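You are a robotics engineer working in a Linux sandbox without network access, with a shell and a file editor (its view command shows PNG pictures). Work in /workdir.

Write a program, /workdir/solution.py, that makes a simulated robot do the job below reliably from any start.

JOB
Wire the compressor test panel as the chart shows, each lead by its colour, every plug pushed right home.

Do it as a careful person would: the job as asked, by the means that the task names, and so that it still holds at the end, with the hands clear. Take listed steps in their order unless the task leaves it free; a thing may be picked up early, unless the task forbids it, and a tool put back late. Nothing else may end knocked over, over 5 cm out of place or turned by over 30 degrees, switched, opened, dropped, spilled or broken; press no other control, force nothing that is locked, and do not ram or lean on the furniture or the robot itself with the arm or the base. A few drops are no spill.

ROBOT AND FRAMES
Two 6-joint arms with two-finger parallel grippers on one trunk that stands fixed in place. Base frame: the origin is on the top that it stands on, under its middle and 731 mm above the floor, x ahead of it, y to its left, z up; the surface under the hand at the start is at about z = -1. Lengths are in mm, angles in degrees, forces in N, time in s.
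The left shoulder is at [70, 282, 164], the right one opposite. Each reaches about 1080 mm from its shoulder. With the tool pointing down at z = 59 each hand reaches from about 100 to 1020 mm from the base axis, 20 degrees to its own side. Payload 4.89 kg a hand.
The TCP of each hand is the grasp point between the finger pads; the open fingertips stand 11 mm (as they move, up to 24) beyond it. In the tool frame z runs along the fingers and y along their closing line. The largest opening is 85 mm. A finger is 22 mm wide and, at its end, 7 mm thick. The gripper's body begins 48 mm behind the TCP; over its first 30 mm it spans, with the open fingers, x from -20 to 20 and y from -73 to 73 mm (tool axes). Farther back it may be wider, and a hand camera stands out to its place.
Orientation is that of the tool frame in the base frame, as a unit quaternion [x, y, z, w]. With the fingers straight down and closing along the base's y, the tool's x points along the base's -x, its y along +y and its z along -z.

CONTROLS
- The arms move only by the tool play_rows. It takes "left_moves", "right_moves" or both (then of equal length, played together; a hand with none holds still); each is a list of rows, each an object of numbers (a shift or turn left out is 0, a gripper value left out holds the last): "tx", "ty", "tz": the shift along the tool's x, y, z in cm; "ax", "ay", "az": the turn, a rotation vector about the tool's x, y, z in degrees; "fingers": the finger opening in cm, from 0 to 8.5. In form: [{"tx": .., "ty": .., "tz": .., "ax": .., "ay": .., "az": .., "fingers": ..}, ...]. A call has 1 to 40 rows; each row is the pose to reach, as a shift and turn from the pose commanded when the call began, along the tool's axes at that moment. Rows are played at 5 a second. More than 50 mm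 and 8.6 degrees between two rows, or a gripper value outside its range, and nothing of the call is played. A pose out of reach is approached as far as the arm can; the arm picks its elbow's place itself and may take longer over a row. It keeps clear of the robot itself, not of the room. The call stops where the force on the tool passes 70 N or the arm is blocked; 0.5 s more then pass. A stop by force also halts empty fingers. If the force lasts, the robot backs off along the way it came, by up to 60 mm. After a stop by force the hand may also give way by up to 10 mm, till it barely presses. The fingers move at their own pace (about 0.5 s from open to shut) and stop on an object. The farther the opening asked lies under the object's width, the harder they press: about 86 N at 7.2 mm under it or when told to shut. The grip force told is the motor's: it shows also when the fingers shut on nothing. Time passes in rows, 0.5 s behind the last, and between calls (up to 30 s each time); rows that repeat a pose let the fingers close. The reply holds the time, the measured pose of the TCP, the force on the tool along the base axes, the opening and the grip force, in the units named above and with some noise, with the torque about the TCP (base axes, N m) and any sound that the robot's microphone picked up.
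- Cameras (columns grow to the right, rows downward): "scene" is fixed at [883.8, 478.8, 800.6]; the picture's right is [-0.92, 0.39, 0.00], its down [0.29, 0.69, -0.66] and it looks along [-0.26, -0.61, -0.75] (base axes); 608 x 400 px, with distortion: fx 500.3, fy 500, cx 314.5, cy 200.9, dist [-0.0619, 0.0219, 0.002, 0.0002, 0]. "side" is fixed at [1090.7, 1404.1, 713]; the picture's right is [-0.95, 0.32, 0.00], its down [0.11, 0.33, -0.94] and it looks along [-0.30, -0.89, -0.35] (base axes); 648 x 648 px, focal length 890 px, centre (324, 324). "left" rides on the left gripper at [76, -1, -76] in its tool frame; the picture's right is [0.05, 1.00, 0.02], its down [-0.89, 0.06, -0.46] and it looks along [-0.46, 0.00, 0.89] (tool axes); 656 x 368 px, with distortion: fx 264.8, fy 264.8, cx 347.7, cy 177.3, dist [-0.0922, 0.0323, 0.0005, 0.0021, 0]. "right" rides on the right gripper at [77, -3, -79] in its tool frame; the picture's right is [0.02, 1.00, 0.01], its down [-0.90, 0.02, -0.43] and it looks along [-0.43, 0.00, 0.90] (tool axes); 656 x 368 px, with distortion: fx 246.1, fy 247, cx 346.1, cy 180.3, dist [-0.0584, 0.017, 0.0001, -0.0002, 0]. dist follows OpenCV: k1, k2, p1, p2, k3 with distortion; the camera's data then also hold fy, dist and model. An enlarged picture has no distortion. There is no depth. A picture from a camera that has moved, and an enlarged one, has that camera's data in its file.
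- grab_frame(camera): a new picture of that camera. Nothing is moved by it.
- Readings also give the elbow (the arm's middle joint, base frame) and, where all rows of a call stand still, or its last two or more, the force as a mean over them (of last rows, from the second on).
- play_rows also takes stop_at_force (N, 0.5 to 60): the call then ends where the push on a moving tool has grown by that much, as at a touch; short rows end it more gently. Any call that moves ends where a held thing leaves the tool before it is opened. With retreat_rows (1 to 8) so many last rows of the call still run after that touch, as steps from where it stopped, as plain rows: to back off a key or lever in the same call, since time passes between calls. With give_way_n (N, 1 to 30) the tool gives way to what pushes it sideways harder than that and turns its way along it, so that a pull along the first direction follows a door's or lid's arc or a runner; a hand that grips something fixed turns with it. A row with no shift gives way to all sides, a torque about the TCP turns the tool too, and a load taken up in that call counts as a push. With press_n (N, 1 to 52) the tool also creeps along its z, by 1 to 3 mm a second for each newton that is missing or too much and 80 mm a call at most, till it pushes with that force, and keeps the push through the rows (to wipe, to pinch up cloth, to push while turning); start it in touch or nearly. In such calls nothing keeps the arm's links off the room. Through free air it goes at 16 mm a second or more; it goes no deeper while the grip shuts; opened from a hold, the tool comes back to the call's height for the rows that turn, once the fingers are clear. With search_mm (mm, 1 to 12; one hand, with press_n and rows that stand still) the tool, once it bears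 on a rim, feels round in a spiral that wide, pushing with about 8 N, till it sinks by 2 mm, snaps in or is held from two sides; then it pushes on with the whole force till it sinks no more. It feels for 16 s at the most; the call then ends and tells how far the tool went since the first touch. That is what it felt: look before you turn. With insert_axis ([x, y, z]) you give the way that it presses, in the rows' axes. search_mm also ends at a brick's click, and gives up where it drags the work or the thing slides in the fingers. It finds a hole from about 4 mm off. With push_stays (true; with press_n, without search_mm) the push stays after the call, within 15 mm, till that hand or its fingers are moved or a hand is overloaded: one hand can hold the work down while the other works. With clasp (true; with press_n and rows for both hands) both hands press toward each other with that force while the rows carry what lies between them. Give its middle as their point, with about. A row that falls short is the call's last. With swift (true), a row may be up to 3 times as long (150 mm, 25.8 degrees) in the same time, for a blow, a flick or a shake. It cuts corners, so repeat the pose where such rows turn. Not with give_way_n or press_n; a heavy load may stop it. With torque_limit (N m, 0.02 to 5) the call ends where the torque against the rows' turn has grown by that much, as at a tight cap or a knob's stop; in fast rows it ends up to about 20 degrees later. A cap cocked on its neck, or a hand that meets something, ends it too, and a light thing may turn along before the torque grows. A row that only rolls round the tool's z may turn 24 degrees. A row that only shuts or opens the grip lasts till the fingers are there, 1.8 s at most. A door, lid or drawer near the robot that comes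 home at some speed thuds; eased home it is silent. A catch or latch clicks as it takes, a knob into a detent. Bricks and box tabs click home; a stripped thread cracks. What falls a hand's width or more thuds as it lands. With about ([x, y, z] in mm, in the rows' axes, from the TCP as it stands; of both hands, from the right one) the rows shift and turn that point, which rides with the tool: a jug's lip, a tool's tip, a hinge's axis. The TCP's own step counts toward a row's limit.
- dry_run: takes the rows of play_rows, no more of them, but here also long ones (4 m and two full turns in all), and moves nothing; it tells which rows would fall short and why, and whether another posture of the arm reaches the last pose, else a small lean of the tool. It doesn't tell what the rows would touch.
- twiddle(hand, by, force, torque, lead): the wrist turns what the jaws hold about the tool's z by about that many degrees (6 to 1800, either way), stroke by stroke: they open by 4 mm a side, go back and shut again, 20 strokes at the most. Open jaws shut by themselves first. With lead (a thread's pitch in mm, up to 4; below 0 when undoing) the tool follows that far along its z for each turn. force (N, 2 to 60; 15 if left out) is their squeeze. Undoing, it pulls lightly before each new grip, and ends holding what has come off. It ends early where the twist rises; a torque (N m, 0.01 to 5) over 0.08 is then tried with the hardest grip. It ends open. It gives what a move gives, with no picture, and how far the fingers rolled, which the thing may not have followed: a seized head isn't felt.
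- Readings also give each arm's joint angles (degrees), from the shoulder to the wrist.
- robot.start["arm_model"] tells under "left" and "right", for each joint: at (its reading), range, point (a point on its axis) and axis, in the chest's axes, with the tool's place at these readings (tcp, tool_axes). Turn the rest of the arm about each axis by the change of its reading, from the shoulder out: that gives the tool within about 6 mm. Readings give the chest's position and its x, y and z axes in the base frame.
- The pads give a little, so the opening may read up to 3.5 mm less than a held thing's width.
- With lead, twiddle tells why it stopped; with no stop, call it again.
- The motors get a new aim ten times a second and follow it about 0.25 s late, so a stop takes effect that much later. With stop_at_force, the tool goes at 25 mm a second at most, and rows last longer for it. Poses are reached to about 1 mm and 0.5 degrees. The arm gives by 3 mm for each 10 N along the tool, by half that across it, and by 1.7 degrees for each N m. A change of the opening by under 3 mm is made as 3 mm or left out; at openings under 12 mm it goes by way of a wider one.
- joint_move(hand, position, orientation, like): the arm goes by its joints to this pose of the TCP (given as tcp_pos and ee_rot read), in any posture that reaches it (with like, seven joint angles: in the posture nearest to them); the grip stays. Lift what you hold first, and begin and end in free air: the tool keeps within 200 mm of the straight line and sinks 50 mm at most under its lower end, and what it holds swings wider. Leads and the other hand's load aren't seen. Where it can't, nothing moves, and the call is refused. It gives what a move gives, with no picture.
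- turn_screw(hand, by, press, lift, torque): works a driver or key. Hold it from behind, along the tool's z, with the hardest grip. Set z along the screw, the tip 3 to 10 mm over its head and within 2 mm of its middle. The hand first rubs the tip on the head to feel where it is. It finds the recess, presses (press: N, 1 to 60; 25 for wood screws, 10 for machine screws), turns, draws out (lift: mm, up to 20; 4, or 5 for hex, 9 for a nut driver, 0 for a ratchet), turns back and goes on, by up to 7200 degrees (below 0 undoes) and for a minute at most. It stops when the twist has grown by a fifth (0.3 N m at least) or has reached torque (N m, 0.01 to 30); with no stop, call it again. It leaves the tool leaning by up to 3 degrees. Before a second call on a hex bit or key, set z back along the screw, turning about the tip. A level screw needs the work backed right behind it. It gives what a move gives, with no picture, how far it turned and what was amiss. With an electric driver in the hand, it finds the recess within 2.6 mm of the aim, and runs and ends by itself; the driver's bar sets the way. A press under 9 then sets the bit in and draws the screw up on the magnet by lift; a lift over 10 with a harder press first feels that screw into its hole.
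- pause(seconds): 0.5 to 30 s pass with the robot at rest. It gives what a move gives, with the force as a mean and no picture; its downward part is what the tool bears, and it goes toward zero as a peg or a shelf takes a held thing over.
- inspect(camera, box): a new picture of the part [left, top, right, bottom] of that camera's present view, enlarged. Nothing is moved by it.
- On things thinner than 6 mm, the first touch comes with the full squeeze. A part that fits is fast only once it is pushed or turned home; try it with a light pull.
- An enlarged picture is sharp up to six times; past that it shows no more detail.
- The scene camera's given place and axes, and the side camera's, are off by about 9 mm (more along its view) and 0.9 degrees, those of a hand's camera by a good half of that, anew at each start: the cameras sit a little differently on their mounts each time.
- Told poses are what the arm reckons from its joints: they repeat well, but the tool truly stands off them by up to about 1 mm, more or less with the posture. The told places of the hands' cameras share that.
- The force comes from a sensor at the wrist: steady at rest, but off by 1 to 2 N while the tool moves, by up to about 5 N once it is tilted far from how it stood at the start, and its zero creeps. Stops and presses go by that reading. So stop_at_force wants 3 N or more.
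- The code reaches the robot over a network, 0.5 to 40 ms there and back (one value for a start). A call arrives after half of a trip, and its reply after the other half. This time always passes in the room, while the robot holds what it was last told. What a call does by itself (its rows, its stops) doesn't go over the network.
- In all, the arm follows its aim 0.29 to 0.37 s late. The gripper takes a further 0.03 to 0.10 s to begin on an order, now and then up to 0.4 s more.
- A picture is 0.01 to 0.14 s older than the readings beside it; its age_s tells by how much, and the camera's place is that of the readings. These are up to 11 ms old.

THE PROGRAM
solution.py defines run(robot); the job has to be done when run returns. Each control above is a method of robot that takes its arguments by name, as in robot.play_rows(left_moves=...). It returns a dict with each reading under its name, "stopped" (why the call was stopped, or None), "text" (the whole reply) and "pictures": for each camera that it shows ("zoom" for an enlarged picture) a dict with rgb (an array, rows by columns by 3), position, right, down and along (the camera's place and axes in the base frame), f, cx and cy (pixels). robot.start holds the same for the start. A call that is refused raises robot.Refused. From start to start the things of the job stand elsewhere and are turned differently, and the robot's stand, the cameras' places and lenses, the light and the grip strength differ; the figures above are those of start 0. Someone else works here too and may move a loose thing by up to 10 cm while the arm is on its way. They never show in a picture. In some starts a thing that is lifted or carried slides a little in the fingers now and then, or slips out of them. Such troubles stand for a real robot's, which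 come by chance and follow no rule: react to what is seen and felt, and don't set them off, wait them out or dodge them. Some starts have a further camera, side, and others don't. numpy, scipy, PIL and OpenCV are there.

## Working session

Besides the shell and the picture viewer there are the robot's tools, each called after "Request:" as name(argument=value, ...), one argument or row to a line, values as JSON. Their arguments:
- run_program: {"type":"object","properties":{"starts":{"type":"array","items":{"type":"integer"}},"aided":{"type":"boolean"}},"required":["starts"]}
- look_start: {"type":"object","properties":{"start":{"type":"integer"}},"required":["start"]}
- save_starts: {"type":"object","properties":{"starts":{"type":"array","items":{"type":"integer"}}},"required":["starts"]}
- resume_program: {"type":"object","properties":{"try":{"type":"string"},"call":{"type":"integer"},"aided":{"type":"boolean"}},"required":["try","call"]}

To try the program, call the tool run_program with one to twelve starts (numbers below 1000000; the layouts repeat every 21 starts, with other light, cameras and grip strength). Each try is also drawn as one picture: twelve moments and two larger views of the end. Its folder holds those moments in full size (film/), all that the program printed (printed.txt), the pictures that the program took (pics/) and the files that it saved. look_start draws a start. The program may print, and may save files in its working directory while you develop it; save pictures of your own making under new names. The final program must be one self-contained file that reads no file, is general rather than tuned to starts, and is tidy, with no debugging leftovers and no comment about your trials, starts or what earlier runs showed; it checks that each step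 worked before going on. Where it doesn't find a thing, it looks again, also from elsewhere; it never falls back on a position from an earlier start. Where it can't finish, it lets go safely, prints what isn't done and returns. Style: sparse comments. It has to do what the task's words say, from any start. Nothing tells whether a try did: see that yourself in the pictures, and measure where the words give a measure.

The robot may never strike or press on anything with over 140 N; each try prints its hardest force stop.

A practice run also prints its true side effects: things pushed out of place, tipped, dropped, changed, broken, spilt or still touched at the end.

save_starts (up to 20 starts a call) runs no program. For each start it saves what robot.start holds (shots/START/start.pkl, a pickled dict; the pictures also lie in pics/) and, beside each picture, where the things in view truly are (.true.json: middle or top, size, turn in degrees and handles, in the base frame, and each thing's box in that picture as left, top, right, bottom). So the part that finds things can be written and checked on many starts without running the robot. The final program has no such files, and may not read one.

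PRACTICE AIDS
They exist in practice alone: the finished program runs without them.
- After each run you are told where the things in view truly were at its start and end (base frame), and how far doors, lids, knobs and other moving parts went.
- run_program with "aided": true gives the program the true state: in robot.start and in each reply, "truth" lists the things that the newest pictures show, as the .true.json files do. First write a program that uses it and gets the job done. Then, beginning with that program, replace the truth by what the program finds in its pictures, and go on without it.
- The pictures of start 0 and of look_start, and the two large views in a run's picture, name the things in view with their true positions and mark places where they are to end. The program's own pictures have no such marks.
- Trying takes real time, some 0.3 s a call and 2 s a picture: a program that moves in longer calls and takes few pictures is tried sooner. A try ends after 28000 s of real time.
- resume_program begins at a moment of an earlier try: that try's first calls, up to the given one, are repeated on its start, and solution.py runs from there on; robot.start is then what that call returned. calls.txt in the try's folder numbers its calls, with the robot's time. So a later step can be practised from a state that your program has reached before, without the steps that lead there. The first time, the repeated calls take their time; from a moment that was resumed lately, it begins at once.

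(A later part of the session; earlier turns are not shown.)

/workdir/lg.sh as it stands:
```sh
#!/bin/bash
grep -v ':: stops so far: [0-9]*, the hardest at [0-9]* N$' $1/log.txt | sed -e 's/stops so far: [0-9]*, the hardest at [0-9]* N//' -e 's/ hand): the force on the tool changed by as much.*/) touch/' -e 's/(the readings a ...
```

```bash
cd /workdir && cat src/80_job.py
```

```text
# ------------------------------------------------------------------ the job

Grasp = namedtuple("Grasp", "cost move plug thing pose opening")
LOOKOUTS = (OVERHEAD, ((150, 200, 300), (110, 170, -35), -30), ((170, 90, 200), (60, 60, -35), -150))
GIVE, HARDEST_PUSH = 0.3, 56.0
ROCKING = (0, -2.5, 0, 2.5, 0, -1, 0)
HOME_GAP = 2.0
MOST_MOVES, MOST_SETBACKS, MOST_REPUSHES = 60, 12, 6


class Job:
    def __init__(self, rig, wiring):
        self.rig, self.wiring, self.scale = rig, wiring, rig.panel.scale
        self.planner, self.pushes = Planner(rig, wiring), {}
        self.gaps, self.home = {}, set()
        self.loose, self.views, self.lanes = [], [], [0]
        self.mirages, self.bad_grasps, self.bad_backs = [], [], []
        self.misses, self.repushes = Counter(), Counter()
        self.tangle = None

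    def open_sockets(self, colour):
        return [k for k in self.planner.sockets[colour] if k not in self.gaps]

    def across(self, points):
        return self.rig.panel.local(points)[..., 1]

    def work(self):
        setbacks = 0
        for _ in range(MOST_MOVES):
            self.tangle = None
            try:
                self.survey()
                half_in = [k for k in self.gaps.keys() - self.home if self.repushes[k] < MOST_REPUSHES]
                if half_in:
                    self.push_again(half_in[0])
                elif self.loose:
                    self.fetch(self.next_moves())
                else:
                    return
                setbacks = 0
            except Failed as problem:
                log('FAILED', problem)  #D
                setbacks += 1
                if setbacks > MOST_SETBACKS:
                    raise
                print("Trying again:", problem)
                let_go(self.rig)

    # looking

    def survey(self):
        """Look from above, and from elsewhere while plugs are missing."""
        rig, self.views = self.rig, []
        extent = {hand: max(SIDE[hand] * y for y in self.lanes) for hand in HANDS}
        for post in LOOKOUTS:
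            usual = post is OVERHEAD
            take_posts(rig, post, {hand: np.clip(extent[hand] - 290, 0, 150) * usual for hand in HANDS})
            if any(holds(rig, hand) for hand in HANDS):
                raise Failed("a lead is still in the fingers")
            strips = [(hand, ys) for hand in HANDS for ys in ((-70, 270), (-270, 70), (190, 520))
                      if ys[0] < 0 or not usual or extent[hand] > 230]
            regions = [rig.panel.at([(x, SIDE[hand] * y, -35) for x in (-45, 190 if usual else 280) for y in ys])
                       for hand, ys in strips]
            pictures = [rig.shoot(hand, region) for (hand, _), region in zip(strips, regions)]
            if usual:
                self.follow_panel(pictures)
            self.views += [View(p, region.mean(0), self.scale) for p, region in zip(pictures, regions)]
            dump('survey', views=pictures, home=set(self.home), mids=[r.mean(0) for r in regions])  #D
            all_seated = self.check_sockets(post is LOOKOUTS[-1])
            if self.count_plugs() and all_seated:
                break
        self.lanes = [0] + [self.across(plug.centre) for plug in self.loose]

    def follow_panel(self, pictures):
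        rig = self.rig
        panel, agreeing = fit_frame(pictures, PANEL_LABELS, rig.panel, SLIDE_DOUBT, (12, 4))
        if agreeing < 10:
            wide = [rig.shoot(hand) for hand in HANDS]
            guess = locate_panel(wide, rig.panel, [self.scale], 51, 170) or rig.panel
            panel, agreeing = fit_frame(pictures + wide, PANEL_LABELS, guess, SLIDE_DOUBT, (12, 4))
        if agreeing < 20 or norm(panel.vector() - rig.panel.vector()) > 0.7: log('panel', agreeing, panel.vector() - rig.panel.vector())  #D
        if agreeing < 5:
            raise Failed("the panel was lost from sight")
        rig.panel = panel
        if norm((panel.vector() - self.planner.panel.vector()) * [1, 1, 1, 3, 0]) > 8:
            self.planner, self.pushes = Planner(rig, self.wiring), {}

    def check_sockets(self, last_look):
        """Note how far each plug stands out of its socket; False while one that was put in doesn't show."""
        all_seen = True
        for socket, colour in enumerate(self.wiring):
            plug, gap = seated_plug(self.views, self.rig.panel, socket)
            if socket in self.home and (plug.score < 0.45 or gap > 0.5 or plug.colour != colour) or socket not in self.home and plug.score > 0.25: log('  seat', TERMINALS[socket], plug.colour, plug.score, gap)  #D
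            if plug.score > 0.25 if socket in self.gaps else plug.score > 0.5 and plug.colour == colour:
                self.gaps[socket] = gap
                if gap < HOME_GAP or socket not in self.home:
                    continue
            elif socket not in self.gaps:
                continue
            elif last_look:
                del self.gaps[socket]
            if last_look:
                self.home.discard(socket)
            all_seen = False
        return all_seen

    def count_plugs(self):
        """Keep the best seen loose plugs of each colour; True if each open lead shows one clearly."""
        found = find_plugs(self.views, self.rig, self.seats())
        for plug in found:
            plug.score -= 0.15 * sum(p.colour == plug.colour and overlap(p, plug) for p in self.mirages)
        found = sorted((plug for plug in found if plug.score > 0.3), key=lambda plug: -plug.score)
        self.loose, clear = [], True
        for colour in filter(self.open_sockets, COLOURS):
            ends = [plug for plug in found if plug.colour == colour][:len(self.open_sockets(colour))]
            self.loose += ends[:1] + [plug for plug in ends[1:]
                                      if plug.score > min(0.35 + norm(plug.centre - ends[0].centre) / 700, 0.62)]
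            clear &= bool(ends) and ends[0].score > 0.55
        log('loose', *['%s%s%.2f(%d,%d,%d,%d)' % ('' if p in self.loose else '~', p.colour[:3], p.score, *self.rig.panel.local(p.centre), wrap(np.degrees(np.arctan2(-p.way[1], -p.way[0])) - self.rig.panel.yaw)) for p in found if p in self.loose or p.score > 0.5])  #D
        return clear

    def seats(self):
        return [seat(self.rig.panel, socket) for socket in self.gaps]

    def clutter(self, plug, close_views=None):
        others = [other for other in self.loose if other is not plug] + self.seats()
        heights = np.arange(2, 42, 3) if close_views else [2]
        return Clutter(close_views or self.views, heights, others, self.scale)

    # choosing

    def loops(self):
        return [colour for colour in set(self.wiring) if not self.open_sockets(colour)]

    def next_moves(self):
        """The moves worth making with the lead whose turn it is."""
        leads = {}
        for plug in self.loose:
            leads[plug.colour] = np.append(leads.get(plug.colour, []), self.across(plug.centre))
        fresh = {colour: ys for colour, ys in leads.items() if len(self.open_sockets(colour)) == 2}
        begun = min(leads.keys() - fresh.keys(), key=self.misses.__getitem__, default=None)
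        if begun and (self.misses[begun] < 5 or not fresh):
            return self.planner.finishings(begun, *self.open_sockets(begun), self.loops(), leads)
        return self.planner.openings(set(self.wiring) - fresh.keys(), fresh, self.misses)

    def push_cost(self, move, pitch):
        key = (move.hand, move.socket, pitch)
        if key not in self.pushes:
            self.pushes[key] = plan_push(self.rig, move.hand, move.socket, in_hand(self.scale, pitch))[0]
        return max(self.pushes[key] - self.planner.push[move.hand][move.socket], 0)

    def before_seat(self, thing):
        """Near 1 where the cable of a seated plug is likely to pass."""
        return sum(nearness(self.across(thing.centre), [self.planner.ys[socket]], 22) for socket in self.gaps)

    def choose_grasp(self, moves, plugs):
        """The best move with its grasp; plugs are (plug, pieces of its cable, clutter)."""
        options = []
        for move, (plug, cable, clutter) in itertools.product(moves, plugs):
            ways = [(0, plug, pitch) for pitch in PITCHES]
            if move.socket is None:
                ways += [(0, plug, pitch) for pitch in ROUGH_PITCHES]
                ways += [(120 + 400 * self.before_seat(piece), piece, pitch) for piece in cable for pitch in (0, -20)]
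            options += [(move.cost + extra + 0.06 * pitch ** 2 - 2 * min(pitch, 0) + 500 * max(0.75 - plug.score, 0),
                         move, plug, thing, pitch, clutter) for extra, thing, pitch in ways]
        best, known = Grasp(NEVER, *[None] * 5), {}
        for cost, move, plug, thing, pitch, clutter in sorted(options, key=lambda option: option[0]):
            if cost + 15 > best.cost:
                break
            if (key := (move.hand, thing, pitch)) not in known:
                known[key] = plan_grasp(self.rig, move.hand, thing, GIRTH if thing is plug else CORD + 3, pitch,
                                        clutter, self.bad_grasps, best.cost - cost)
            if known[key] and (cost := cost + known[key][0]) < best.cost:
                cost += 0 if move.socket is None or pitch == 0 else self.push_cost(move, pitch)
                if cost < best.cost:
                    best = Grasp(cost, move, plug, thing, *known[key][1:])
                    note = (pitch, 'plug' if thing is plug else 'cable', known[key][0])  #D
        if best.move is None:
            raise Failed(f"the {moves[0].colour} lead is out of reach")
        log('  grasp', int(best.cost), *best.move[1:], self.rig.panel.local(best.thing.centre).astype(int), *note, best.pose[3:].astype(int), best.opening)  #D
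        return best

    def free_spot(self, hand, held, x, move):
        """Tool pose that lays what is held down in the open, about x from the panel in the move's lane."""
        rig, y, poses, costs = self.rig, move.place, [], []
        mates = {} if move.landing is None else {held.colour: [move.landing]}
        blocked = self.planner.blocked(None, self.loops(), mates)
        clutter = Clutter(self.views, [2], [p for p in self.loose if p.colour != held.colour], self.scale)
        for dx, dy, yaw, tilt in itertools.product((0, 25, -20, 55), range(-90, 91, 15), (0, -25, 25),
                                                   {0, abs(round(slope(held.way)))}):
            pose = grasp_pose(laid(rig, x + dx, y + dy, yaw), in_hand(self.scale, 0) if tilt else held)
            poses.append(raised(pose, tilt / 6))
            costs.append(3 * abs(dy) + abs(dx) + abs(yaw) + 6 * tilt + clutter.cost(pose, 20) / 2
                         + np.interp(y + dy, LANES, blocked, NEVER, NEVER))
        index, _ = rig.choose(hand, poses, np.array(costs), least=3)
        if index is None:
            raise Failed("no place to lay a plug down")
        return poses[index]

    # handling

    def fetch(self, moves):
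        rig, colour = self.rig, moves[0].colour
        self.misses[colour] += 1
        ends = [plug for plug in self.loose if plug.colour == colour]
        first = self.choose_grasp(moves, [(plug, [Plug(colour, plug.at(-50), plug.way)], self.clutter(plug))
                                          for plug in ends])
        hand = first.move.hand
        views = self.look_closer(hand, first.plug, first.pose)
        plug = close_plug(views, rig, first.plug)
        if plug is None:
            self.mirages.append(first.plug)
            raise Failed(f"a {colour} plug is not where it was seen")
        cable = trace_cable(views, plug, self.scale)[1:]
        for piece in cable:
            piece.centre = np.maximum(lowered(rig, piece.centre), piece.centre - 14 * UP)
        grasp = self.choose_grasp([move for move in moves if move.hand == hand],
                                  [(plug, cable, self.clutter(first.plug, views))])
        move = grasp.move
        self.bad_grasps.append(grasp.pose)
        held = self.grip(hand, grasp)
        self.lanes += [move.place, move.landing or 0]
        if grasp.thing is not plug or self.entangled(ends):
            self.tangle = rig.aim[hand]
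        if move.landing is not None:
            mate = next((end for end in ends if end is not first.plug), plug)
            shorter = norm(grasp.thing.centre - plug.centre) + 0.7 * slope(held.way)
            self.hoist(hand, mate, move.landing, shorter)
        if move.socket is not None and self.wire(hand, held, move.socket):
            self.misses, self.bad_grasps = Counter(), []
        else:
            self.lay_down(hand, self.free_spot(hand, held, 80 + norm(grasp.thing.centre - plug.centre), move))
            self.misses[colour] -= 0.7

    def entangled(self, plugs):
        ys = self.across(np.concatenate([plug.at(np.array([0, -60])) for plug in plugs]))
        spans = [self.planner.span(colour) for colour in self.loops()] + [[self.planner.ys[k]] for k in self.gaps]
        return any(nearness(ys, span, 15).any() for span in spans)

    def travel(self, hand, ways, fingers, **options):
        """Move the hands; a lead that was taken from a tangle is pulled gently, and brought back if it holds fast."""
        rig, tangle = self.rig, self.tangle
        if tangle is None:
            return rig.travel(ways, fingers, **options)
        if rig.travel(ways, fingers, stop_at_force=min(5 + sum(self.misses.values()), 10), **options):
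            log('  caught', rig.force(hand), rig.aim[hand] - tangle)  #D
            self.check_hold(hand)
            rig.travel({hand: [raised(tangle, np.clip(rig.aim[hand][2] - tangle[2] - 10, 1, 25))]}, carrying=hand)
            raise Failed("a lead is caught")
        return None

    def approach(self, hand, way, then=(), fingers=None, standby=None, **options):
        """Take one hand along a way while the other gives it room, also for the poses that follow."""
        rig, other = self.rig, OTHER[hand]
        wait = waiting_pose(rig, other, rig.aim[other] if standby is None else standby,
                            [*way[::-1 - len(way) // 6], *then])
        self.travel(hand, {hand: way, other: [wait]}, None if fingers is None else {hand: fingers}, **options)

    def look_closer(self, hand, plug, grasp):
        rig = self.rig
        aside, above = hover_poses(rig, hand, plug, grasp)
        region = plug.at(-15) + 58 * np.array([OUT, -OUT, ACROSS, -ACROSS]) @ rot("z", grasp[3]).T
        standby = np.array([260, -SIDE[hand] * 330, rig.panel.origin[2] + 225, 0, 0, 0])
        self.approach(hand, [aside], [above, grasp], 0, standby, rest=2)
        pictures = [rig.shoot(hand, region)]
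        rig.travel({hand: [above]})
        pictures.append(rig.shoot(hand, region))
        dump('hover', views=pictures, plug=plug)  #D
        return [View(picture, plug.centre, self.scale) for picture in pictures]

    def grip(self, hand, grasp):
        """Shut the fingers on the plug or its cable; returns that in the tool's frame."""
        rig, (*_, plug, thing, pose, opening) = self.rig, grasp
< truncated lines 276-306 >
..._[rig.panel.axes @ OUT * max(60 - rig.panel.local(up[:3])[0], 0), 0, 0, 0]
        options = out + np.outer((0, 0.15, 0.3, 0.6), rig.unwound(hand, goal) - out)
        return [here + (up - here) * 0.4, options[np.argmax(rig.room(hand, options) > 3)]]

    def hoist(self, hand, mate, lane, shorter):
        """Lift the held lead clear of the others and land its free plug in the lane."""
        rig = self.rig
        x, y, _ = rig.panel.local(mate.centre)
        for nearer in np.linspace(y, lane, 6):
            points = [(np.clip(x - 20, 40, 110), nearer, z) for z in (290, TRANSIT)] + list(TOUCHDOWN + lane * ACROSS)
            poses, costs = carrying_poses(rig, hand, points - shorter * UP)
            if np.isfinite(costs).all():
                break
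        else:
            raise Failed(f"the {mate.colour} lead cannot be lifted clear")
        poses = rig.unwound(hand, poses)
        lift = self.lift_toward(hand, poses[0])
        log('  hoist', int(y), int(nearer), int(shorter), self.tangle is not None, poses[:, 4:].round().astype(int).tolist())  #D
        way = np.r_[lift, stepped(lift[-1], poses[:1], 35), stepped(poses[0], poses[1:2], 14)]
        self.approach(hand, way, carrying=hand, rest=0, steady=True)
        self.check_hold(hand)
        self.tangle = None
        for way in (stepped(poses[1], poses[2:3], 35), stepped(poses[2], poses[3:], 20)):
            self.approach(hand, way, poses[2:], carrying=hand, rest=0, steady=True)
            self.check_hold(hand)

    def lay_down(self, hand, pose):
        rig = self.rig
        self.approach(hand, self.lift_toward(hand, raised(pose, 60)) + [raised(pose, 60), raised(pose, 14)],
                      [pose], carrying=hand, rest=0)
        self.check_hold(hand)
        rig.move(hand, pose, stride=3.5, stop_at_force=5)
        log('  laid', rig.panel.local(pose[:3]), rig.measured(hand)[2] - pose[2], rig.opening(hand))  #D
        self.lanes.append(self.across(pose[:3]))
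        let_go(rig)

    def push_plan(self, hand, socket, held):
        return plan_push(self.rig, hand, socket, held, self.gaps.keys() & {socket - 1, socket + 1}, self.bad_backs)

    def back_panel(self, hand, way, back, fingers=None):
        """Take the hand along its way, while the other one comes down behind the panel and touches it."""
        rig, other = self.rig, OTHER[hand]
        over, *down = way_behind(rig.panel, back)
        wait = waiting_pose(rig, other, raised(over, 55), way)
        rig.cramped = False
        stopped = self.travel(hand, {hand: way, other: [wait] * (len(way) - 1) + [over]},
                              {other: 0, **(fingers or {})}, rest=0, carrying=hand)
        if not (stopped or rig.cramped):
            landing = stepped(down[0], down[1:] + [outward(rig.panel, back, -2), back], 7)
            stopped = rig.travel({other: [down[0], *landing]}, carrying=hand) or rig.cramped
            log('  back', (rig.measured(other) - back)[:3] @ rig.panel.axes, rig.force(other) @ rig.panel.axes, back[3:].astype(int))  #D
            if not stopped and norm((rig.measured(other) - back)[:3]) < 5 and rig.force(other)[2] < 9:
                return True
            rig.move(other, down[0], over, stride=15)
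        self.avoid(back)
        return False

    def avoid(self, back):
        """Give up a pose behind the panel, and see whether the chart was nudged on the way there."""
        rig = self.rig
        self.bad_backs.append(back)
        picture = rig.shoot("scene", chart_corners(rig.chart))
        chart, agreeing = fit_frame([picture], CHART_LABELS, rig.chart, SLIDE_DOUBT, (22, 8))
        log('  chart', agreeing, chart.vector() - rig.chart.vector())  #D
        if agreeing >= 6 and norm(chart_corners(chart) - chart_corners(rig.chart)).max() > 5:
            rig.chart = chart

    def wire(self, hand, held, socket):
        """Carry the plug to its socket and push it in; False if it is still in the fingers."""
        rig, other, rises = self.rig, OTHER[hand], itertools.cycle((0, -1.5, 1.5))
        for attempt in range(4):
            _, roll, back = self.push_plan(hand, socket, held)
            if back is None or rig.opening(hand) < 0.8 * GIRTH * self.scale:
                break
            ready = ready_pose(rig.panel, socket, held, roll)
            backed = self.back_panel(hand, ([] if attempt else self.lift_toward(hand, ready)) + [ready], back)
            self.check_hold(hand)
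            if not backed:
                continue
            seen, panel = self.look_at_held(hand, held), self.panel_near(hand, socket)
            held = seen if seen.score > 0.52 else held
            pose = socket_pose(rig.panel, socket, held, 0, roll)
            has_room = min(finger_room(rig.panel, socket, held, roll) - 0.3, rig.room(hand, pose)[0],
                           rig.apart(hand, pose, back)[0]) > 0
            if not (firmly(held, self.scale) and has_room): log('  cannot', finger_room(rig.panel, socket, held, roll), held.centre, rig.room(hand, pose)[0], rig.apart(hand, pose, back)[0])  #D
            if panel and held is seen and has_room and firmly(held, self.scale):
                if self.insert(hand, panel, socket, held, roll, next(rises)):
                    self.gaps[socket] = 0
                    self.release(hand, back)
                    return True
            if rig.cramped:
                self.avoid(back)
            rig.travel({hand: [ready], other: way_behind(rig.panel, back)[::-1]}, rest=0)
            if not firmly(held, self.scale):
                break
        self.planner.push[hand][socket] += 100
        return False

    def look_at_held(self, hand, held):
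        here = self.rig.measured(hand)
        centre = here[:3] + tool_axes(here) @ held.centre
        picture = self.rig.shoot(hand, centre + np.array([(34, 15, 0), (-34, -15, 0)]) @ tool_axes(here).T)
        seen = held_plug(View(picture, centre, self.scale), here, held)
        dump('held', views=[picture], held=held, hand=hand)  #D
        log('  held', seen.score, seen.centre - held.centre, slope(seen.way) - slope(held.way), here[3:].astype(int))  #D
        return seen

    def panel_near(self, hand, socket):
        """The panel as the hand's camera sees it from close by, or None."""
        rig = self.rig
        picture = rig.shoot(hand, panel_corners(rig.panel, SOCKET_Y[socket] - 60, SOCKET_Y[socket] + 60))
        panel, agreeing = fit_frame([picture], PANEL_LABELS, rig.panel, [8, 8, 0.05, 1.5, 0.0003], (9,))
        if agreeing < 3 or norm(panel.vector() - rig.panel.vector()) > 1.2: log('  local', agreeing, panel.vector() - rig.panel.vector())  #D
        return panel if agreeing >= 2 else None

    def insert(self, hand, panel, socket, held, roll, rise):
        """True if the plug has snapped home, or at least sticks in the socket."""
        rig, other = self.rig, OTHER[hand]
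        back, idle = rig.aim[other], rig.force(hand)
        far, near, home = (raised(socket_pose(panel, socket, held, gap, roll), rise)
                           for gap in (17, PIN * self.scale + 4, 0))
        rig.move(hand, far, near, stride=20)
        self.check_hold(hand)
        if norm(rig.force(hand) - idle) < 5:
            rig.settle(hand)
        self.push(hand, socket, held, home, 2.5, idle)
        if socket in self.home:
            return True
        rig.slide({hand: [outward(panel, rig.measured(hand), 4)], other: [back]}, 4)
        log('  pull', (rig.force(hand) - idle) @ panel.axes)  #D
        if (rig.force(hand) - idle) @ panel.axes @ OUT < -6:
            return True
        rig.move(hand, near, far, stride=6)
        return False

    def push(self, hand, socket, held, home, first, idle):
        """Squeeze plug and panel between the hands till the plug snaps home.

        A plug that is askew or pressed sideways jams, so the hand rocks it and gives way to the sides.
        """
        rig, other, heard = self.rig, OTHER[hand], len(self.rig.sounds)
        axes, back, rest = rig.panel.axes, rig.aim[other], rig.measured(other)
        pin = held.at((BODY / 2 + PIN) * self.scale)
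        offset, brace, rocking = OUT * first, 1, [0]

        def shift(which, start, point):
            return (shifted(rig.measured(which), point) - shifted(start, point))[:3] @ axes @ OUT

        for _ in range(14):
            pose = home + np.r_[axes @ offset, 0, 0, 0]
            stopped = rig.slide({hand: [rocked(pose, pin, angle) for angle in rocking],
                                 other: [outward(rig.panel, back, brace)] * len(rocking)}, 2.5)
            gap = shift(hand, home, held.centre) - shift(other, rest, UP * (FINGERTIP - 5))
            force, backing = (rig.force(hand) - idle) @ axes, -rig.force(other) @ axes @ OUT
            load = max(norm(rig.force(either)) for either in HANDS)
            log('  push', _, offset, gap, (shifted(rig.measured(hand), held.centre) - shifted(home, held.centre))[:3] @ axes, force, rig.force(other) @ axes, rig.state[hand + '_gripper_force'])  #D
            if any("snap" in sound for sound in rig.sounds[heard:]):
                self.home.add(socket)
                return
            jammed = force[0] > np.interp(gap, (3.5, 4, 8), (70, 36, 18))
            if stopped or rig.cramped or jammed or load > HARDEST_PUSH or gap < -6:
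                return
            step = np.clip(0.12 * (HARDEST_PUSH + 4 - load), 0.8, 4)
            offset = offset - step * (OUT + 0.2 * UP) + np.clip(GIVE * force, -2, 2) * [0, 1, 1]
            brace += 0.8 * step + np.clip(0.2 * (force[0] - backing - 3), -1.5, 1.5)
            rocking = ROCKING if force[0] > 22 else [0]

    def release(self, hand, back):
        """Ease the squeeze, open the fingers and lift both hands."""
        rig, other = self.rig, OTHER[hand]
        over, *down = way_behind(rig.panel, outward(rig.panel, back, 2))
        for _ in range(3):
            here, there = rig.measured(hand), rig.measured(other)
            if not rig.play({hand: [(rig.aim[hand] + here) / 2] + [here] * 4,
                             other: [(rig.aim[other] + there) / 2, there, rig.unwound(other, down[-1])]},
                            {hand: np.array([0, 0, 0, 1, 1]) * (GIRTH * self.scale + 5)}):
                break
        if holds(rig, hand):
            rig.move(hand, rig.measured(hand), fingers=GIRTH * self.scale + 9, rest=3)
        if holds(rig, hand):
            raise Failed("the fingers did not let go of a plug")
        away = shifted(here, [-3, 0, -35])
        ends = np.array([shifted(here, [-x, 0, -z]) for z in (80, 55) for x in (8, 30, 55)] + [away])
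        room = np.minimum(rig.room(hand, ends), rig.apart(hand, ends, over))
        rig.travel({hand: [away, ends[np.argmax(np.minimum(room, 8))]], other: [down[0], over]}, rest=0)

    def push_again(self, socket):
        """Push home a plug that is only partly in; every other time by its shoulder, where it cannot slide."""
        rig, gap, by_shoulder = self.rig, self.gaps[socket], self.repushes[socket] % 2
        log('AGAIN', TERMINALS[socket], gap)  #D
        self.repushes[socket] += 1
        grips = [in_hand(self.scale, pitch) for pitch in (0, 16)]
        if by_shoulder:
            grips = [Plug(None, grips[0].at(BODY * self.scale - 6), grips[0].way)]
        plans = [(*self.push_plan(hand, socket, held), hand, held) for hand in HANDS for held in grips]
        _, roll, back, hand, held = min(plans, key=lambda plan: plan[0])
        if back is None:
            raise Failed(f"terminal {TERMINALS[socket]} is out of reach")
        pose = socket_pose(rig.panel, socket, held, gap, roll)
        way = [shifted(pose, -80 * UP), shifted(pose, -30 * UP)]
        if not self.back_panel(hand, way, back, {hand: GIRTH * self.scale + 6}):
            raise Failed("the panel could not be backed")
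        rig.settle(hand)
        idle = rig.force(hand)
        if not rig.move(hand, pose, stride=5, stop_at_force=8):
            rig.move(hand, pose, fingers=0, rest=1)
            log('  shut', rig.opening(hand) / self.scale, rig.force(hand))  #D
            if rig.opening(hand) > 0.5 * CORD * self.scale:
                self.push(hand, socket, held, socket_pose(rig.panel, socket, held, 0, roll), gap - 4, idle)
                if self.repushes[socket] > 1 and gap < 0.5 and norm(rig.force(hand)) > 0.8 * HARDEST_PUSH:
                    self.home.add(socket)
        self.release(hand, back)


def holds(rig, hand):
    return rig.opening(hand) > 0.7 and rig.state[hand + "_gripper_force"] > 10


def let_go(rig):
    """Set down what a hand holds, and lift the hands off the work."""
    for hand in HANDS:
        if holds(rig, hand):
            here = rig.measured(hand)
            if here[2] > rig.panel.origin[2] + 5:
                lowest = lowered(rig, here[:3])[2] + FINGERTIP - DEPTH
                rig.move(hand, raised(here, lowest - here[2]), stride=5, stop_at_force=6)
                here = rig.measured(hand)
            # A plug that its cable pulls aside wedges between fingers that are only just open.
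            widths = rig.opening(hand) + np.array([34, 24, 14, 6])
            free = [panel_distance(here[:3] + finger_outline(width) @ tool_axes(here).T, rig.panel).min() > 2
                    for width in widths]
            rig.play({hand: [raised(here, height) for height in (0, 0, 1, 3, 5, 8, 12, 18, 26)]},
                     {hand: np.minimum(padded(widths[::-1], 9), widths[np.argmax(free) if any(free) else -1])})
    rig.play({hand: stepped(pose, [raised(pose, max(rig.panel.origin[2] + 70 - pose[2], 25))])
              for hand, pose in rig.aim.items()})


def withdraw(rig):
    """Leave both hands high over the work, as far from the chart as they can be."""
    chosen = {}
    for hand in ("right", "left"):
        poses = np.array([(x, SIDE[hand] * y, rig.panel.origin[2] + z, 0, 0, 0) for x, y, z in
                          itertools.product(range(250, 551, 50), range(0, 401, 50), (220, 280, 340))])
        costs = 0.05 * norm(poses - rig.aim[hand]) - np.minimum(rig.room(hand, poses), 90)
        index, _ = rig.choose(hand, poses, costs, chosen.values(), -10, 40)
        chosen[hand] = rig.aim[hand] if index is None else poses[index]
    rig.travel({hand: [pose] for hand, pose in chosen.items()}, dict.fromkeys(HANDS, 60), rest=2)
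    log('withdrawn', [rig.room(hand, rig.aim[hand]) for hand in HANDS])  #D


def run(robot):
    rig, job = Rig(robot), None
    try:
        job = Job(rig, get_bearings(rig))
        job.work()
    except (Failed, robot.Refused) as problem:
        print("Stopped:", problem)
    try:
        if job:
            let_go(rig)
            withdraw(rig)
    except (Failed, robot.Refused) as problem:
        print("The hands could not be drawn back:", problem)
    undone = [name for socket, name in enumerate(TERMINALS) if not job or socket not in job.home]
    print("Not wired: " + ", ".join(undone) if undone else "All plugs are home.")
```

```bash
cd /workdir && sed -n 272,310p src/80_job.py; cat src/75_plan.py
```

```text
    def grip(self, hand, grasp):
        """Shut the fingers on the plug or its cable; returns that in the tool's frame."""
        rig, (*_, plug, thing, pose, opening) = self.rig, grasp
        self.approach(hand, [raised(pose, 70), raised(pose, 45)], [pose], opening, carrying=hand)
        rig.settle(hand)
        stopped = rig.move(hand, *[raised(pose, height) for height in (12, 9, 6, 3, 0)], stride=5, stop_at_force=8)
        short = rig.measured(hand)[2] - pose[2]
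        if stopped or short > 1.5: log('  landed', rig.measured(hand) - rig.unwound(hand, pose), rig.force(hand), rig.opening(hand))  #D
        landed = stopped or rig.force(hand)[2] > 3
        # Pads that shut above a plug's middle ride up on it.
        too_high = stopped and short > 2.2 and thing is plug and self.misses[plug.colour] < 4
        if short < (4 if landed else 12) and not too_high:
            rig.move(hand, raised(pose, short + 0.3 if landed else 0), fingers=0, rest=1)
            width = rig.opening(hand) / self.scale
            log('  shut', width, rig.force(hand))  #D
            if abs(width - GIRTH) < 1.1 if thing is plug else 0.2 * CORD < width < 1.6 * CORD:
                here = rig.measured(hand)
                centre, way = np.array([thing.centre - here[:3], thing.way]) @ tool_axes(here) * [1, 0, 1]
                return Plug(plug.colour, centre, unit(way))
            dump('missed', views=[rig.shoot(c, plug.centre + 45 * np.r_[np.eye(3), -np.eye(3)]) for c in (hand, 'scene')])  #D
            rig.move(hand, raised(rig.measured(hand), 0.5), fingers=opening + 3, rest=1)
        else: dump('blocked', views=[rig.shoot(c, plug.centre + 45 * np.r_[np.eye(3), -np.eye(3)]) for c in (hand, 'scene')])  #D
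        rig.move(hand, raised(pose, 60), stride=5, stop_at_force=8)
        raise Failed(f"the fingers did not get hold of the {plug.colour} lead")

    def check_hold(self, hand):
        if not holds(self.rig, hand):
            raise Failed("a lead slipped out of the fingers")

    def lift_toward(self, hand, goal):
        """Waypoints that take a held plug up and clear of the panel."""
        rig, here = self.rig, self.rig.aim[hand]
        up = raised(here, max(rig.panel.origin[2] + 50 - here[2], 0))
        out = up + np.r_[rig.panel.axes @ OUT * max(60 - rig.panel.local(up[:3])[0], 0), 0, 0, 0]
        options = out + np.outer((0, 0.15, 0.3, 0.6), rig.unwound(hand, goal) - out)
        return [here + (up - here) * 0.4, options[np.argmax(rig.room(hand, options) > 3)]]

    def hoist(self, hand, mate, lane, shorter):


# ------------------------------------------------------- order of the work
# A lead is lifted clear by one plug, and its other plug is landed in a free lane: a strip
# in front of the panel, named by its y. Leads that a wired loop would cover are parked first.

Move = namedtuple("Move", "cost colour hand socket landing place")
LANES = np.arange(-380.0, 461.0, 10.0)
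NEVER = 5000.0


def nearness(ys, span, margin):
    """1 within the span, falling to 0 at the margin outside it."""
    return np.clip(1 - np.maximum(min(span) - ys, ys - max(span)) / margin, 0, 1)


class Planner:
    def __init__(self, rig, wiring):
        panel, held = rig.panel, in_hand(rig.panel.scale, 0)
        self.panel, self.ys = panel, SOCKET_Y * panel.scale
        self.sockets = {colour: [k for k, wire in enumerate(wiring) if wire == colour] for colour in COLOURS}
        spots = np.array([lying_at(rig, 95, y) for y in LANES])
        bases = np.min([norm((spots - arm.base)[:, :2]) for arm in rig.arms.values()], 0)
        self.ground = 140 * nearness(rig.off_board(spots), (-5, 20), 25) + 12 * np.maximum(195 - bases, 0)
        self.push, self.lay, self.take, self.land = {}, {}, {}, {}
        for hand in HANDS:
            grasps = np.array([[grasp_pose(laid(rig, x, y + dy, yaw), held) for y in LANES]
                               for x, dy, yaw in ((80, 0, 0), *itertools.product((70, 115), (-25, 25), (-40, 40)))])
            rooms = np.array([np.minimum(rig.room(hand, poses), elbow_room(rig, hand, poses)) for poses in grasps])
            poses, costs = carrying_poses(rig, hand, np.concatenate([TOUCHDOWN + y * ACROSS for y in LANES]))
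            costs += crowding(elbow_room(rig, hand, poses), 6)
            self.land[hand] = np.minimum(costs.reshape(len(LANES), -1).max(1), NEVER)
            self.lay[hand] = np.minimum(crowding(rooms[0], 6), NEVER)
            self.take[hand] = 500 * np.mean(rooms < 3, 0)
            self.push[hand] = np.minimum([plan_push(rig, hand, k, held)[0] for k in range(len(wiring))], NEVER)

    def span(self, colour):
        return self.ys[self.sockets[colour]]

    def blocked(self, colour, loops, leads):
        return (self.ground + sum(800 * nearness(LANES, self.span(other), 85) ** 2 for other in loops)
                + sum(300 * nearness(LANES, ys, 60) ** 2 for other, ys in leads.items() if other != colour))

    def beside(self, first, second):
        """How ill each lane suits a plug that is bound for second while its mate is in first."""
        away = (LANES - self.ys[first]) * np.sign(second - first)
        return (400 * nearness(away, (-20, 20), 55) + 60 * (away < 0) + 0.2 * np.abs(away)
                + 0.1 * np.maximum(np.abs(away) - 230, 0) ** 2
                + np.min([self.take[hand] + self.lay[hand] / 10 + self.push[hand][second] for hand in HANDS], 0))

    def wirings(self, colour, blocked):
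        moves = []
        for first, second in itertools.permutations(self.sockets[colour]):
            suits = blocked + self.beside(first, second)
            for hand in HANDS:
                costs = suits + self.land[hand] + self.push[hand][first]
                moves.append(Move(costs.min(), colour, hand, first, *[LANES[costs.argmin()]] * 2))
        return moves

    def parkings(self, colour, blocked):
        later = np.min([self.lay[hand] + self.take[hand] / 4 + self.push[hand][self.sockets[colour]].min()
                        for hand in HANDS], 0)
        moves = []
        for hand, step in itertools.product(HANDS, (-50, 50)):
            costs = (300 + self.lay[hand] + later - later.min() + blocked - 0.1 * np.abs(LANES)
                     + np.interp(LANES + step, LANES, self.land[hand] + blocked, NEVER, NEVER))
            moves.append(Move(costs.min(), colour, hand, None, LANES[costs.argmin()] + step, LANES[costs.argmin()]))
        return moves

    def finishings(self, colour, socket, loops, leads):
        """Ways to go on with a lead that has one plug in."""
        first, = set(self.sockets[colour]) - {socket}
        suits, moves = self.blocked(colour, loops, leads) + self.beside(first, socket), []
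        for hand in HANDS:
            costs = suits + self.lay[hand]
            moves += [Move(self.push[hand][socket], colour, hand, socket, None, LANES[costs.argmin()]),
                      Move(300 + costs.min(), colour, hand, None, None, LANES[costs.argmin()])]
        return moves

    def rehearse(self, order, loops, leads):
        """The choice of moves at each step when the leads are wired in this order, with the step's cost."""
        def cheapest(moves):
            takes = {hand: np.interp(leads[moves[0].colour], LANES, self.take[hand]).min() for hand in HANDS}
            return min((move._replace(cost=move.cost + takes[move.hand]) for move in moves), key=lambda m: m.cost)

        leads = dict(leads)
        for index, colour in enumerate(order):
            for later in range(len(order) - 1, index, -1):
                other = order[later]
                if nearness(leads[other], self.span(colour), 30).any():
                    moves = self.parkings(other, self.blocked(other, (*loops, *order[:later]), leads))
                    move = cheapest(moves)
                    leads[other] = np.array([move.place, move.landing])
                    yield move.cost, moves
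            blocked = self.blocked(colour, (*loops, *order[:index]), leads)
            moves = self.wirings(colour, blocked)
            least = min(move.cost for move in moves)
            moves += [move._replace(cost=move.cost + least) for move in self.parkings(colour, blocked)]
            yield cheapest(moves).cost, moves
            del leads[colour]

    def openings(self, loops, leads, misses):
        """The ways to begin the best order of work."""
        best = (np.inf, [])
        for order in itertools.permutations(leads):
            total, first = 0, None
            for cost, moves in self.rehearse(order, loops, leads):
                total += cost if first else cost + 150 * misses[moves[0].colour] ** 2
                first = first or moves
                if total >= best[0]:
                    break
            else:
                best = (total, first)
                self.last = (total, order)  #D
        return best[1]
```

```bash
cd /workdir && ./lg.sh runs/041_start108 150 | grep -v ' push \| back \| held \| seat \| local ' | awk '$1<935' | head -190
```

```text
0.0 rough [471.82 -21.33 48. 12. 1.17] [164.92 -91.26 256.95 24.1 1. ]
15.4 cal True [473.05 -22.91 48.6 12.05 1.26] [173.51 -80.45 258.32 23.71 0.99] ['black', 'red', 'yellow', 'black', 'red', 'blue', 'yellow', 'blue', '
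48.4 loose yel0.95(84,172,-36,20) whi0.93(22,-29,-35,-44) yel0.89(56,185,-36,51) whi0.86(30,14,-36,13) blu0.84(52,-99,-36,50) blu0.84(95,-105,-36,34) 
57.9 loose yel0.94(84,172,-37,21) yel0.88(55,186,-37,51) blu0.87(52,-99,-36,50) whi0.86(22,-29,-36,-44) blu0.85(95,-106,-37,34) whi0.84(30,14,-37,13) 
57.9 grasp 361 black left None 410.0 460.0 [ 93 72 -37] 0 plug 9.14 [6 0 1] 20.56
78.5 close [('black', 0.62, 1), ('black', 0.61, 1), ('black', 0.61, 1), ('black', 0.6, 1)]
78.5 grasp 331 black left None 410.0 460.0 [ 94 72 -37] 0 plug 12.54 [5 0 1] 20.56
84.5 shut 10.19 [-0.9 0.4 3.3]
84.5 hoist 140 140 0 False [[0, 0], [0, 0], [0, 0], [0, 0], [0, 0], [0, 0]]
101.7 laid [ 84.85 460. -28.17] 0.34 12.8
108.3 loose yel0.89(84,172,-37,21) blu0.88(52,-99,-36,50) yel0.85(56,186,-36,51) whi0.84(30,14,-36,12) blu0.83(95,-106,-36,34) red0.81(87,-165,-35,-70
118.3 loose yel0.90(84,172,-37,21) blu0.86(52,-99,-36,50) yel0.84(56,186,-37,50) whi0.83(30,14,-37,12) blu0.80(95,-106,-37,34) red0.80(87,-166,-36,-71
140.4 loose yel0.87(84,172,-37,21) whi0.84(30,14,-37,12) yel0.82(56,186,-37,51) blu0.82(52,-99,-37,50) whi0.80(22,-29,-37,-43) blu0.78(95,-106,-37,34)
140.4 grasp 278 yellow left None 330.0 280.0 [ 84 172 -37] 0 plug 6.56 [33 0 0] 20.56
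174.5 close [('yellow', 0.95, 1), ('yellow', 0.95, 1), ('yellow', 0.96, 1), ('yellow', 0.96, 1)]
174.5 grasp 277 yellow left None 330.0 280.0 [ 86 173 -37] 0 plug 5.83 [33 0 0] 20.56
180.7 shut 9.95 [0.1 0. 1.3]
180.7 hoist 186 186 0 False [[0, 0], [0, 0], [0, 0], [0, 0], [0, 0], [0, 0]]
197.3 laid [ 84.69 280. -28.3 ] -0.2 12.5
203.9 loose yel0.89(78,277,-47,-6) yel0.89(99,321,-48,2) whi0.86(30,14,-36,11) blu0.86(52,-99,-36,50) blu0.84(95,-106,-36,34) red0.83(87,-166,-36,-70)
203.9 grasp 212 white right 9 110.0 110.0 [ 30 14 -36] 0 plug 11.18 [23 0 0] 20.56
216.0 close [('white', 0.81, 1), ('white', 0.81, 1), ('white', 0.81, 1), ('white', 0.8, 1)]
216.0 grasp 207 white right 9 110.0 110.0 [ 30 15 -37] 0 plug 6.27 [23 0 0] 20.56
222.0 shut 10.19 [-0.7 0.6 0.2]
222.0 hoist -29 -29 0 False [[0, 0], [0, 0], [0, 0], [0, 0], [0, 0], [0, 0]]
246.6 :: heard: snap
252.5 loose whi0.92(120,123,-36,11) yel0.90(99,321,-49,1) yel0.88(78,277,-47,-6) red0.83(87,-165,-35,-70) blu0.83(54,-98,-36,44) blu0.81(94,-106,-36,3
252.5 grasp 102 white right 8 None 110.0 [120 123 -36] 8 plug 20.72 [23 -3 7] 20.56
265.3 close [('white', 0.78, 2), ('white', 0.79, 2), ('white', 0.78, 2), ('white', 0.78, 2)]
265.3 grasp 83 white right 8 None 110.0 [120 125 -34] 0 plug 5.0 [23 0 -1] 20.56
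271.3 shut 10.19 [-0.5 -0.2 -0.6]
282.9 :: heard: snap
288.5 loose yel0.89(99,321,-49,2) yel0.87(78,277,-47,-6) blu0.85(54,-98,-36,45) red0.83(87,-165,-35,-70) blu0.80(94,-106,-36,34) red0.77(20,-195,-35,-
299.3 loose yel0.86(98,321,-49,2) blu0.85(54,-98,-36,45) red0.82(87,-166,-35,-70) blu0.82(94,-106,-36,35) yel0.80(78,277,-48,-6) red0.76(20,-196,-36,-
322.6 loose blu0.84(54,-98,-37,45) yel0.83(99,321,-49,2) yel0.82(78,277,-47,-6) blu0.81(94,-106,-37,35) red0.78(87,-166,-36,-70) red0.75(20,-196,-37,-
322.6 grasp 217 blue right 7 20.0 20.0 [ 54 -98 -37] 0 plug 5.45 [57 0 0] 20.57
356.9 close [('blue', 0.86, 1), ('blue', 0.85, 1), ('blue', 0.84, 1), ('blue', 0.84, 1)]
356.9 grasp 217 blue right 7 20.0 20.0 [ 55 -97 -37] 0 plug 5.49 [57 0 0] 20.57
363.0 shut 10.19 [-0.6 0. -0.6]
363.0 hoist -106 -106 0 False [[0, 0], [0, 0], [0, 0], [0, 0], [0, 0], [0, 0]]
387.4 :: heard: snap
392.8 loose yel0.91(99,321,-49,1) yel0.88(78,277,-47,-6) blu0.85(135,30,-36,50) red0.83(87,-165,-35,-69) red0.74(21,-196,-35,-48) bla0.51(80,411,-49,4
403.2 loose yel0.88(99,321,-49,1) blu0.83(135,30,-36,50) yel0.82(78,277,-48,-6) red0.81(87,-166,-36,-69) red0.75(20,-196,-36,-49) ~yel0.69(104,269,-15
426.8 loose yel0.84(99,321,-49,1) blu0.83(135,30,-36,50) yel0.78(78,277,-47,-6) red0.77(87,-166,-36,-69) red0.73(20,-196,-37,-50) ~yel0.71(103,272,-17
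426.8 grasp 121 blue right 5 None 20.0 [135 30 -36] 0 plug 7.82 [62 0 0] 20.57
459.9 close [('blue', 0.86, 0), ('blue', 0.87, 1), ('blue', 0.87, 0), ('blue', 0.86, 0)]
459.9 grasp 118 blue right 5 None 20.0 [135 31 -36] 0 plug 5.0 [62 0 0] 20.57
465.9 shut 10.19 [-0.8 -0.7 -0.1]
479.0 :: heard: snap
485.0 loose yel0.91(99,321,-49,2) yel0.89(78,277,-47,-6) red0.81(87,-165,-35,-69) red0.74(21,-196,-35,-48) bla0.57(79,411,-49,43) bla0.50(78,456,-47,2
485.0 grasp 226 yellow right 6 -80.0 -80.0 [ 78 277 -47] 0 plug 6.46 [ 5 0 -6] 20.57
497.2 close [('yellow', 0.81, 2), ('yellow', 0.8, 2), ('yellow', 0.79, 2), ('yellow', 0.81, 2)]
497.2 grasp 224 yellow right 6 -80.0 -80.0 [ 79 279 -47] 0 plug 5.08 [ 5 0 -7] 20.57
503.2 shut 10.19 [-0.7 0.5 -1. ]
503.2 hoist 321 321 0 False [[15, 3], [29, 6], [0, 0], [0, 0], [0, 0], [0, 0]]
529.7 :: heard: snap
535.3 loose yel0.89(82,-56,-36,61) red0.82(88,-165,-35,-69) red0.81(21,-196,-35,-48) bla0.59(80,411,-49,42) bla0.45(79,456,-48,-2)
535.3 grasp 115 yellow right 2 None -80.0 [ 82 -56 -36] 0 plug 7.41 [73 0 0] 20.57
548.9 close [('yellow', 0.86, 0), ('yellow', 0.86, 0), ('yellow', 0.86, 0), ('yellow', 0.86, 0)]
548.9 grasp 113 yellow right 2 None -80.0 [ 83 -55 -36] 0 plug 5.0 [72 0 0] 20.57
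555.0 shut 10.19 [-0.5 -0.3 -0.4]
586.1 :: heard: snap
592.4 loose red0.82(87,-165,-36,-69) red0.74(21,-196,-36,-46) bla0.56(80,411,-48,42)
592.4 grasp 263 red right 4 -200.0 -200.0 [ 87 -165 -36] 0 plug 11.58 [-57 -1 -1] 20.57
606.0 close [('red', 0.79, 1), ('red', 0.8, 1), ('red', 0.79, 1), ('red', 0.78, 1)]
606.0 grasp 257 red right 4 -200.0 -200.0 [ 88 -166 -36] 0 plug 5.0 [-58 0 0] 20.57
612.0 shut 10.19 [-1. 0.2 -0.2]
612.0 hoist -196 -196 0 False [[0, 0], [0, 0], [0, 0], [0, 0], [0, 0], [0, 0]]
637.3 :: heard: snap
643.3 loose red0.80(105,-185,-36,57) bla0.54(79,411,-49,42) bla0.46(78,456,-47,5)
653.7 loose red0.86(105,-186,-37,58) bla0.46(78,456,-47,5) bla0.45(79,413,-49,42)
677.4 loose red0.81(106,-185,-37,58) bla0.46(78,456,-47,5) bla0.45(79,413,-49,42)
677.4 grasp 116 red left 1 None -200.0 [ 106 -185 -37] 0 plug 8.22 [69 0 0] 20.57
713.9 close [('red', 0.93, 1), ('red', 0.95, 1), ('red', 0.94, 1), ('red', 0.95, 1)]
713.9 grasp 113 red left 1 None -200.0 [ 106 -185 -36] 0 plug 5.0 [70 0 0] 20.57
720.0 shut 10.19 [0. 0.3 0.2]
734.4 :: heard: snap
740.5 loose bla0.55(80,411,-48,41)
740.5 grasp 460 black left 0 -280.0 -280.0 [ 80 411 -48] 0 plug 7.23 [53 1 -1] 20.57
753.0 close [('black', 0.63, 2), ('black', 0.63, 2), ('black', 0.64, 2), ('black', 0.64, 2)]
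753.0 grasp 422 black left 0 -280.0 -280.0 [ 82 412 -49] 0 plug 13.79 [54 0 0] 20.57
759.0 shut 10.19 [0. 0.1 0. ]
759.0 hoist 412 412 0 False [[0, 0], [0, 0], [-29, -6], [-29, -6], [-29, -6], [-15, -3]]
788.5 :: heard: snap
794.5 loose bla0.66(97,-286,-43,-2)
794.5 grasp 162 black right 3 None -280.0 [ 97 -286 -43] 0 plug 11.14 [ 9 2 -15] 20.57
807.8 close [('black', 0.44, 2), ('black', 0.44, 2), ('black', 0.44, 2), ('black', 0.44, 2)]
807.8 FAILED a black plug is not where it was seen
811.9 loose bla0.51(97,-286,-43,-3)
821.4 loose bla0.42(97,-286,-43,0)
842.0 loose bla0.45(5,-209,-16,-3)
842.0 grasp 826 black right None None -280.0 [ 55 -212 -17] 0 cable 11.64 [8 0 1] 15.42
877.9 close [('black', 0.41, 25), ('black', 0.51, 28)]
877.9 grasp 585 black right 3 None -280.0 [ 14 -188 0] 8 plug 351.58 [12 -1 7] 20.57
884.8 shut 10.19 [-0.6 0.6 0.6]
915.4 laid [ 85.47 -280. -27.85] 23.77 12.5
916.2 :: stopped in row 2 (right hand): the force on the tool passed its limit at 122 N 
920.4 panel 70 [ 76.46 -71.14 -0.19 1.56 -0. ]
920.4 loose bla0.67(26,-274,-42,27)
920.4 grasp 230 black right 3 None -270.0 [ 26 -274 -42] 32 plug 39.01 [41 -9 10] 20.55
```

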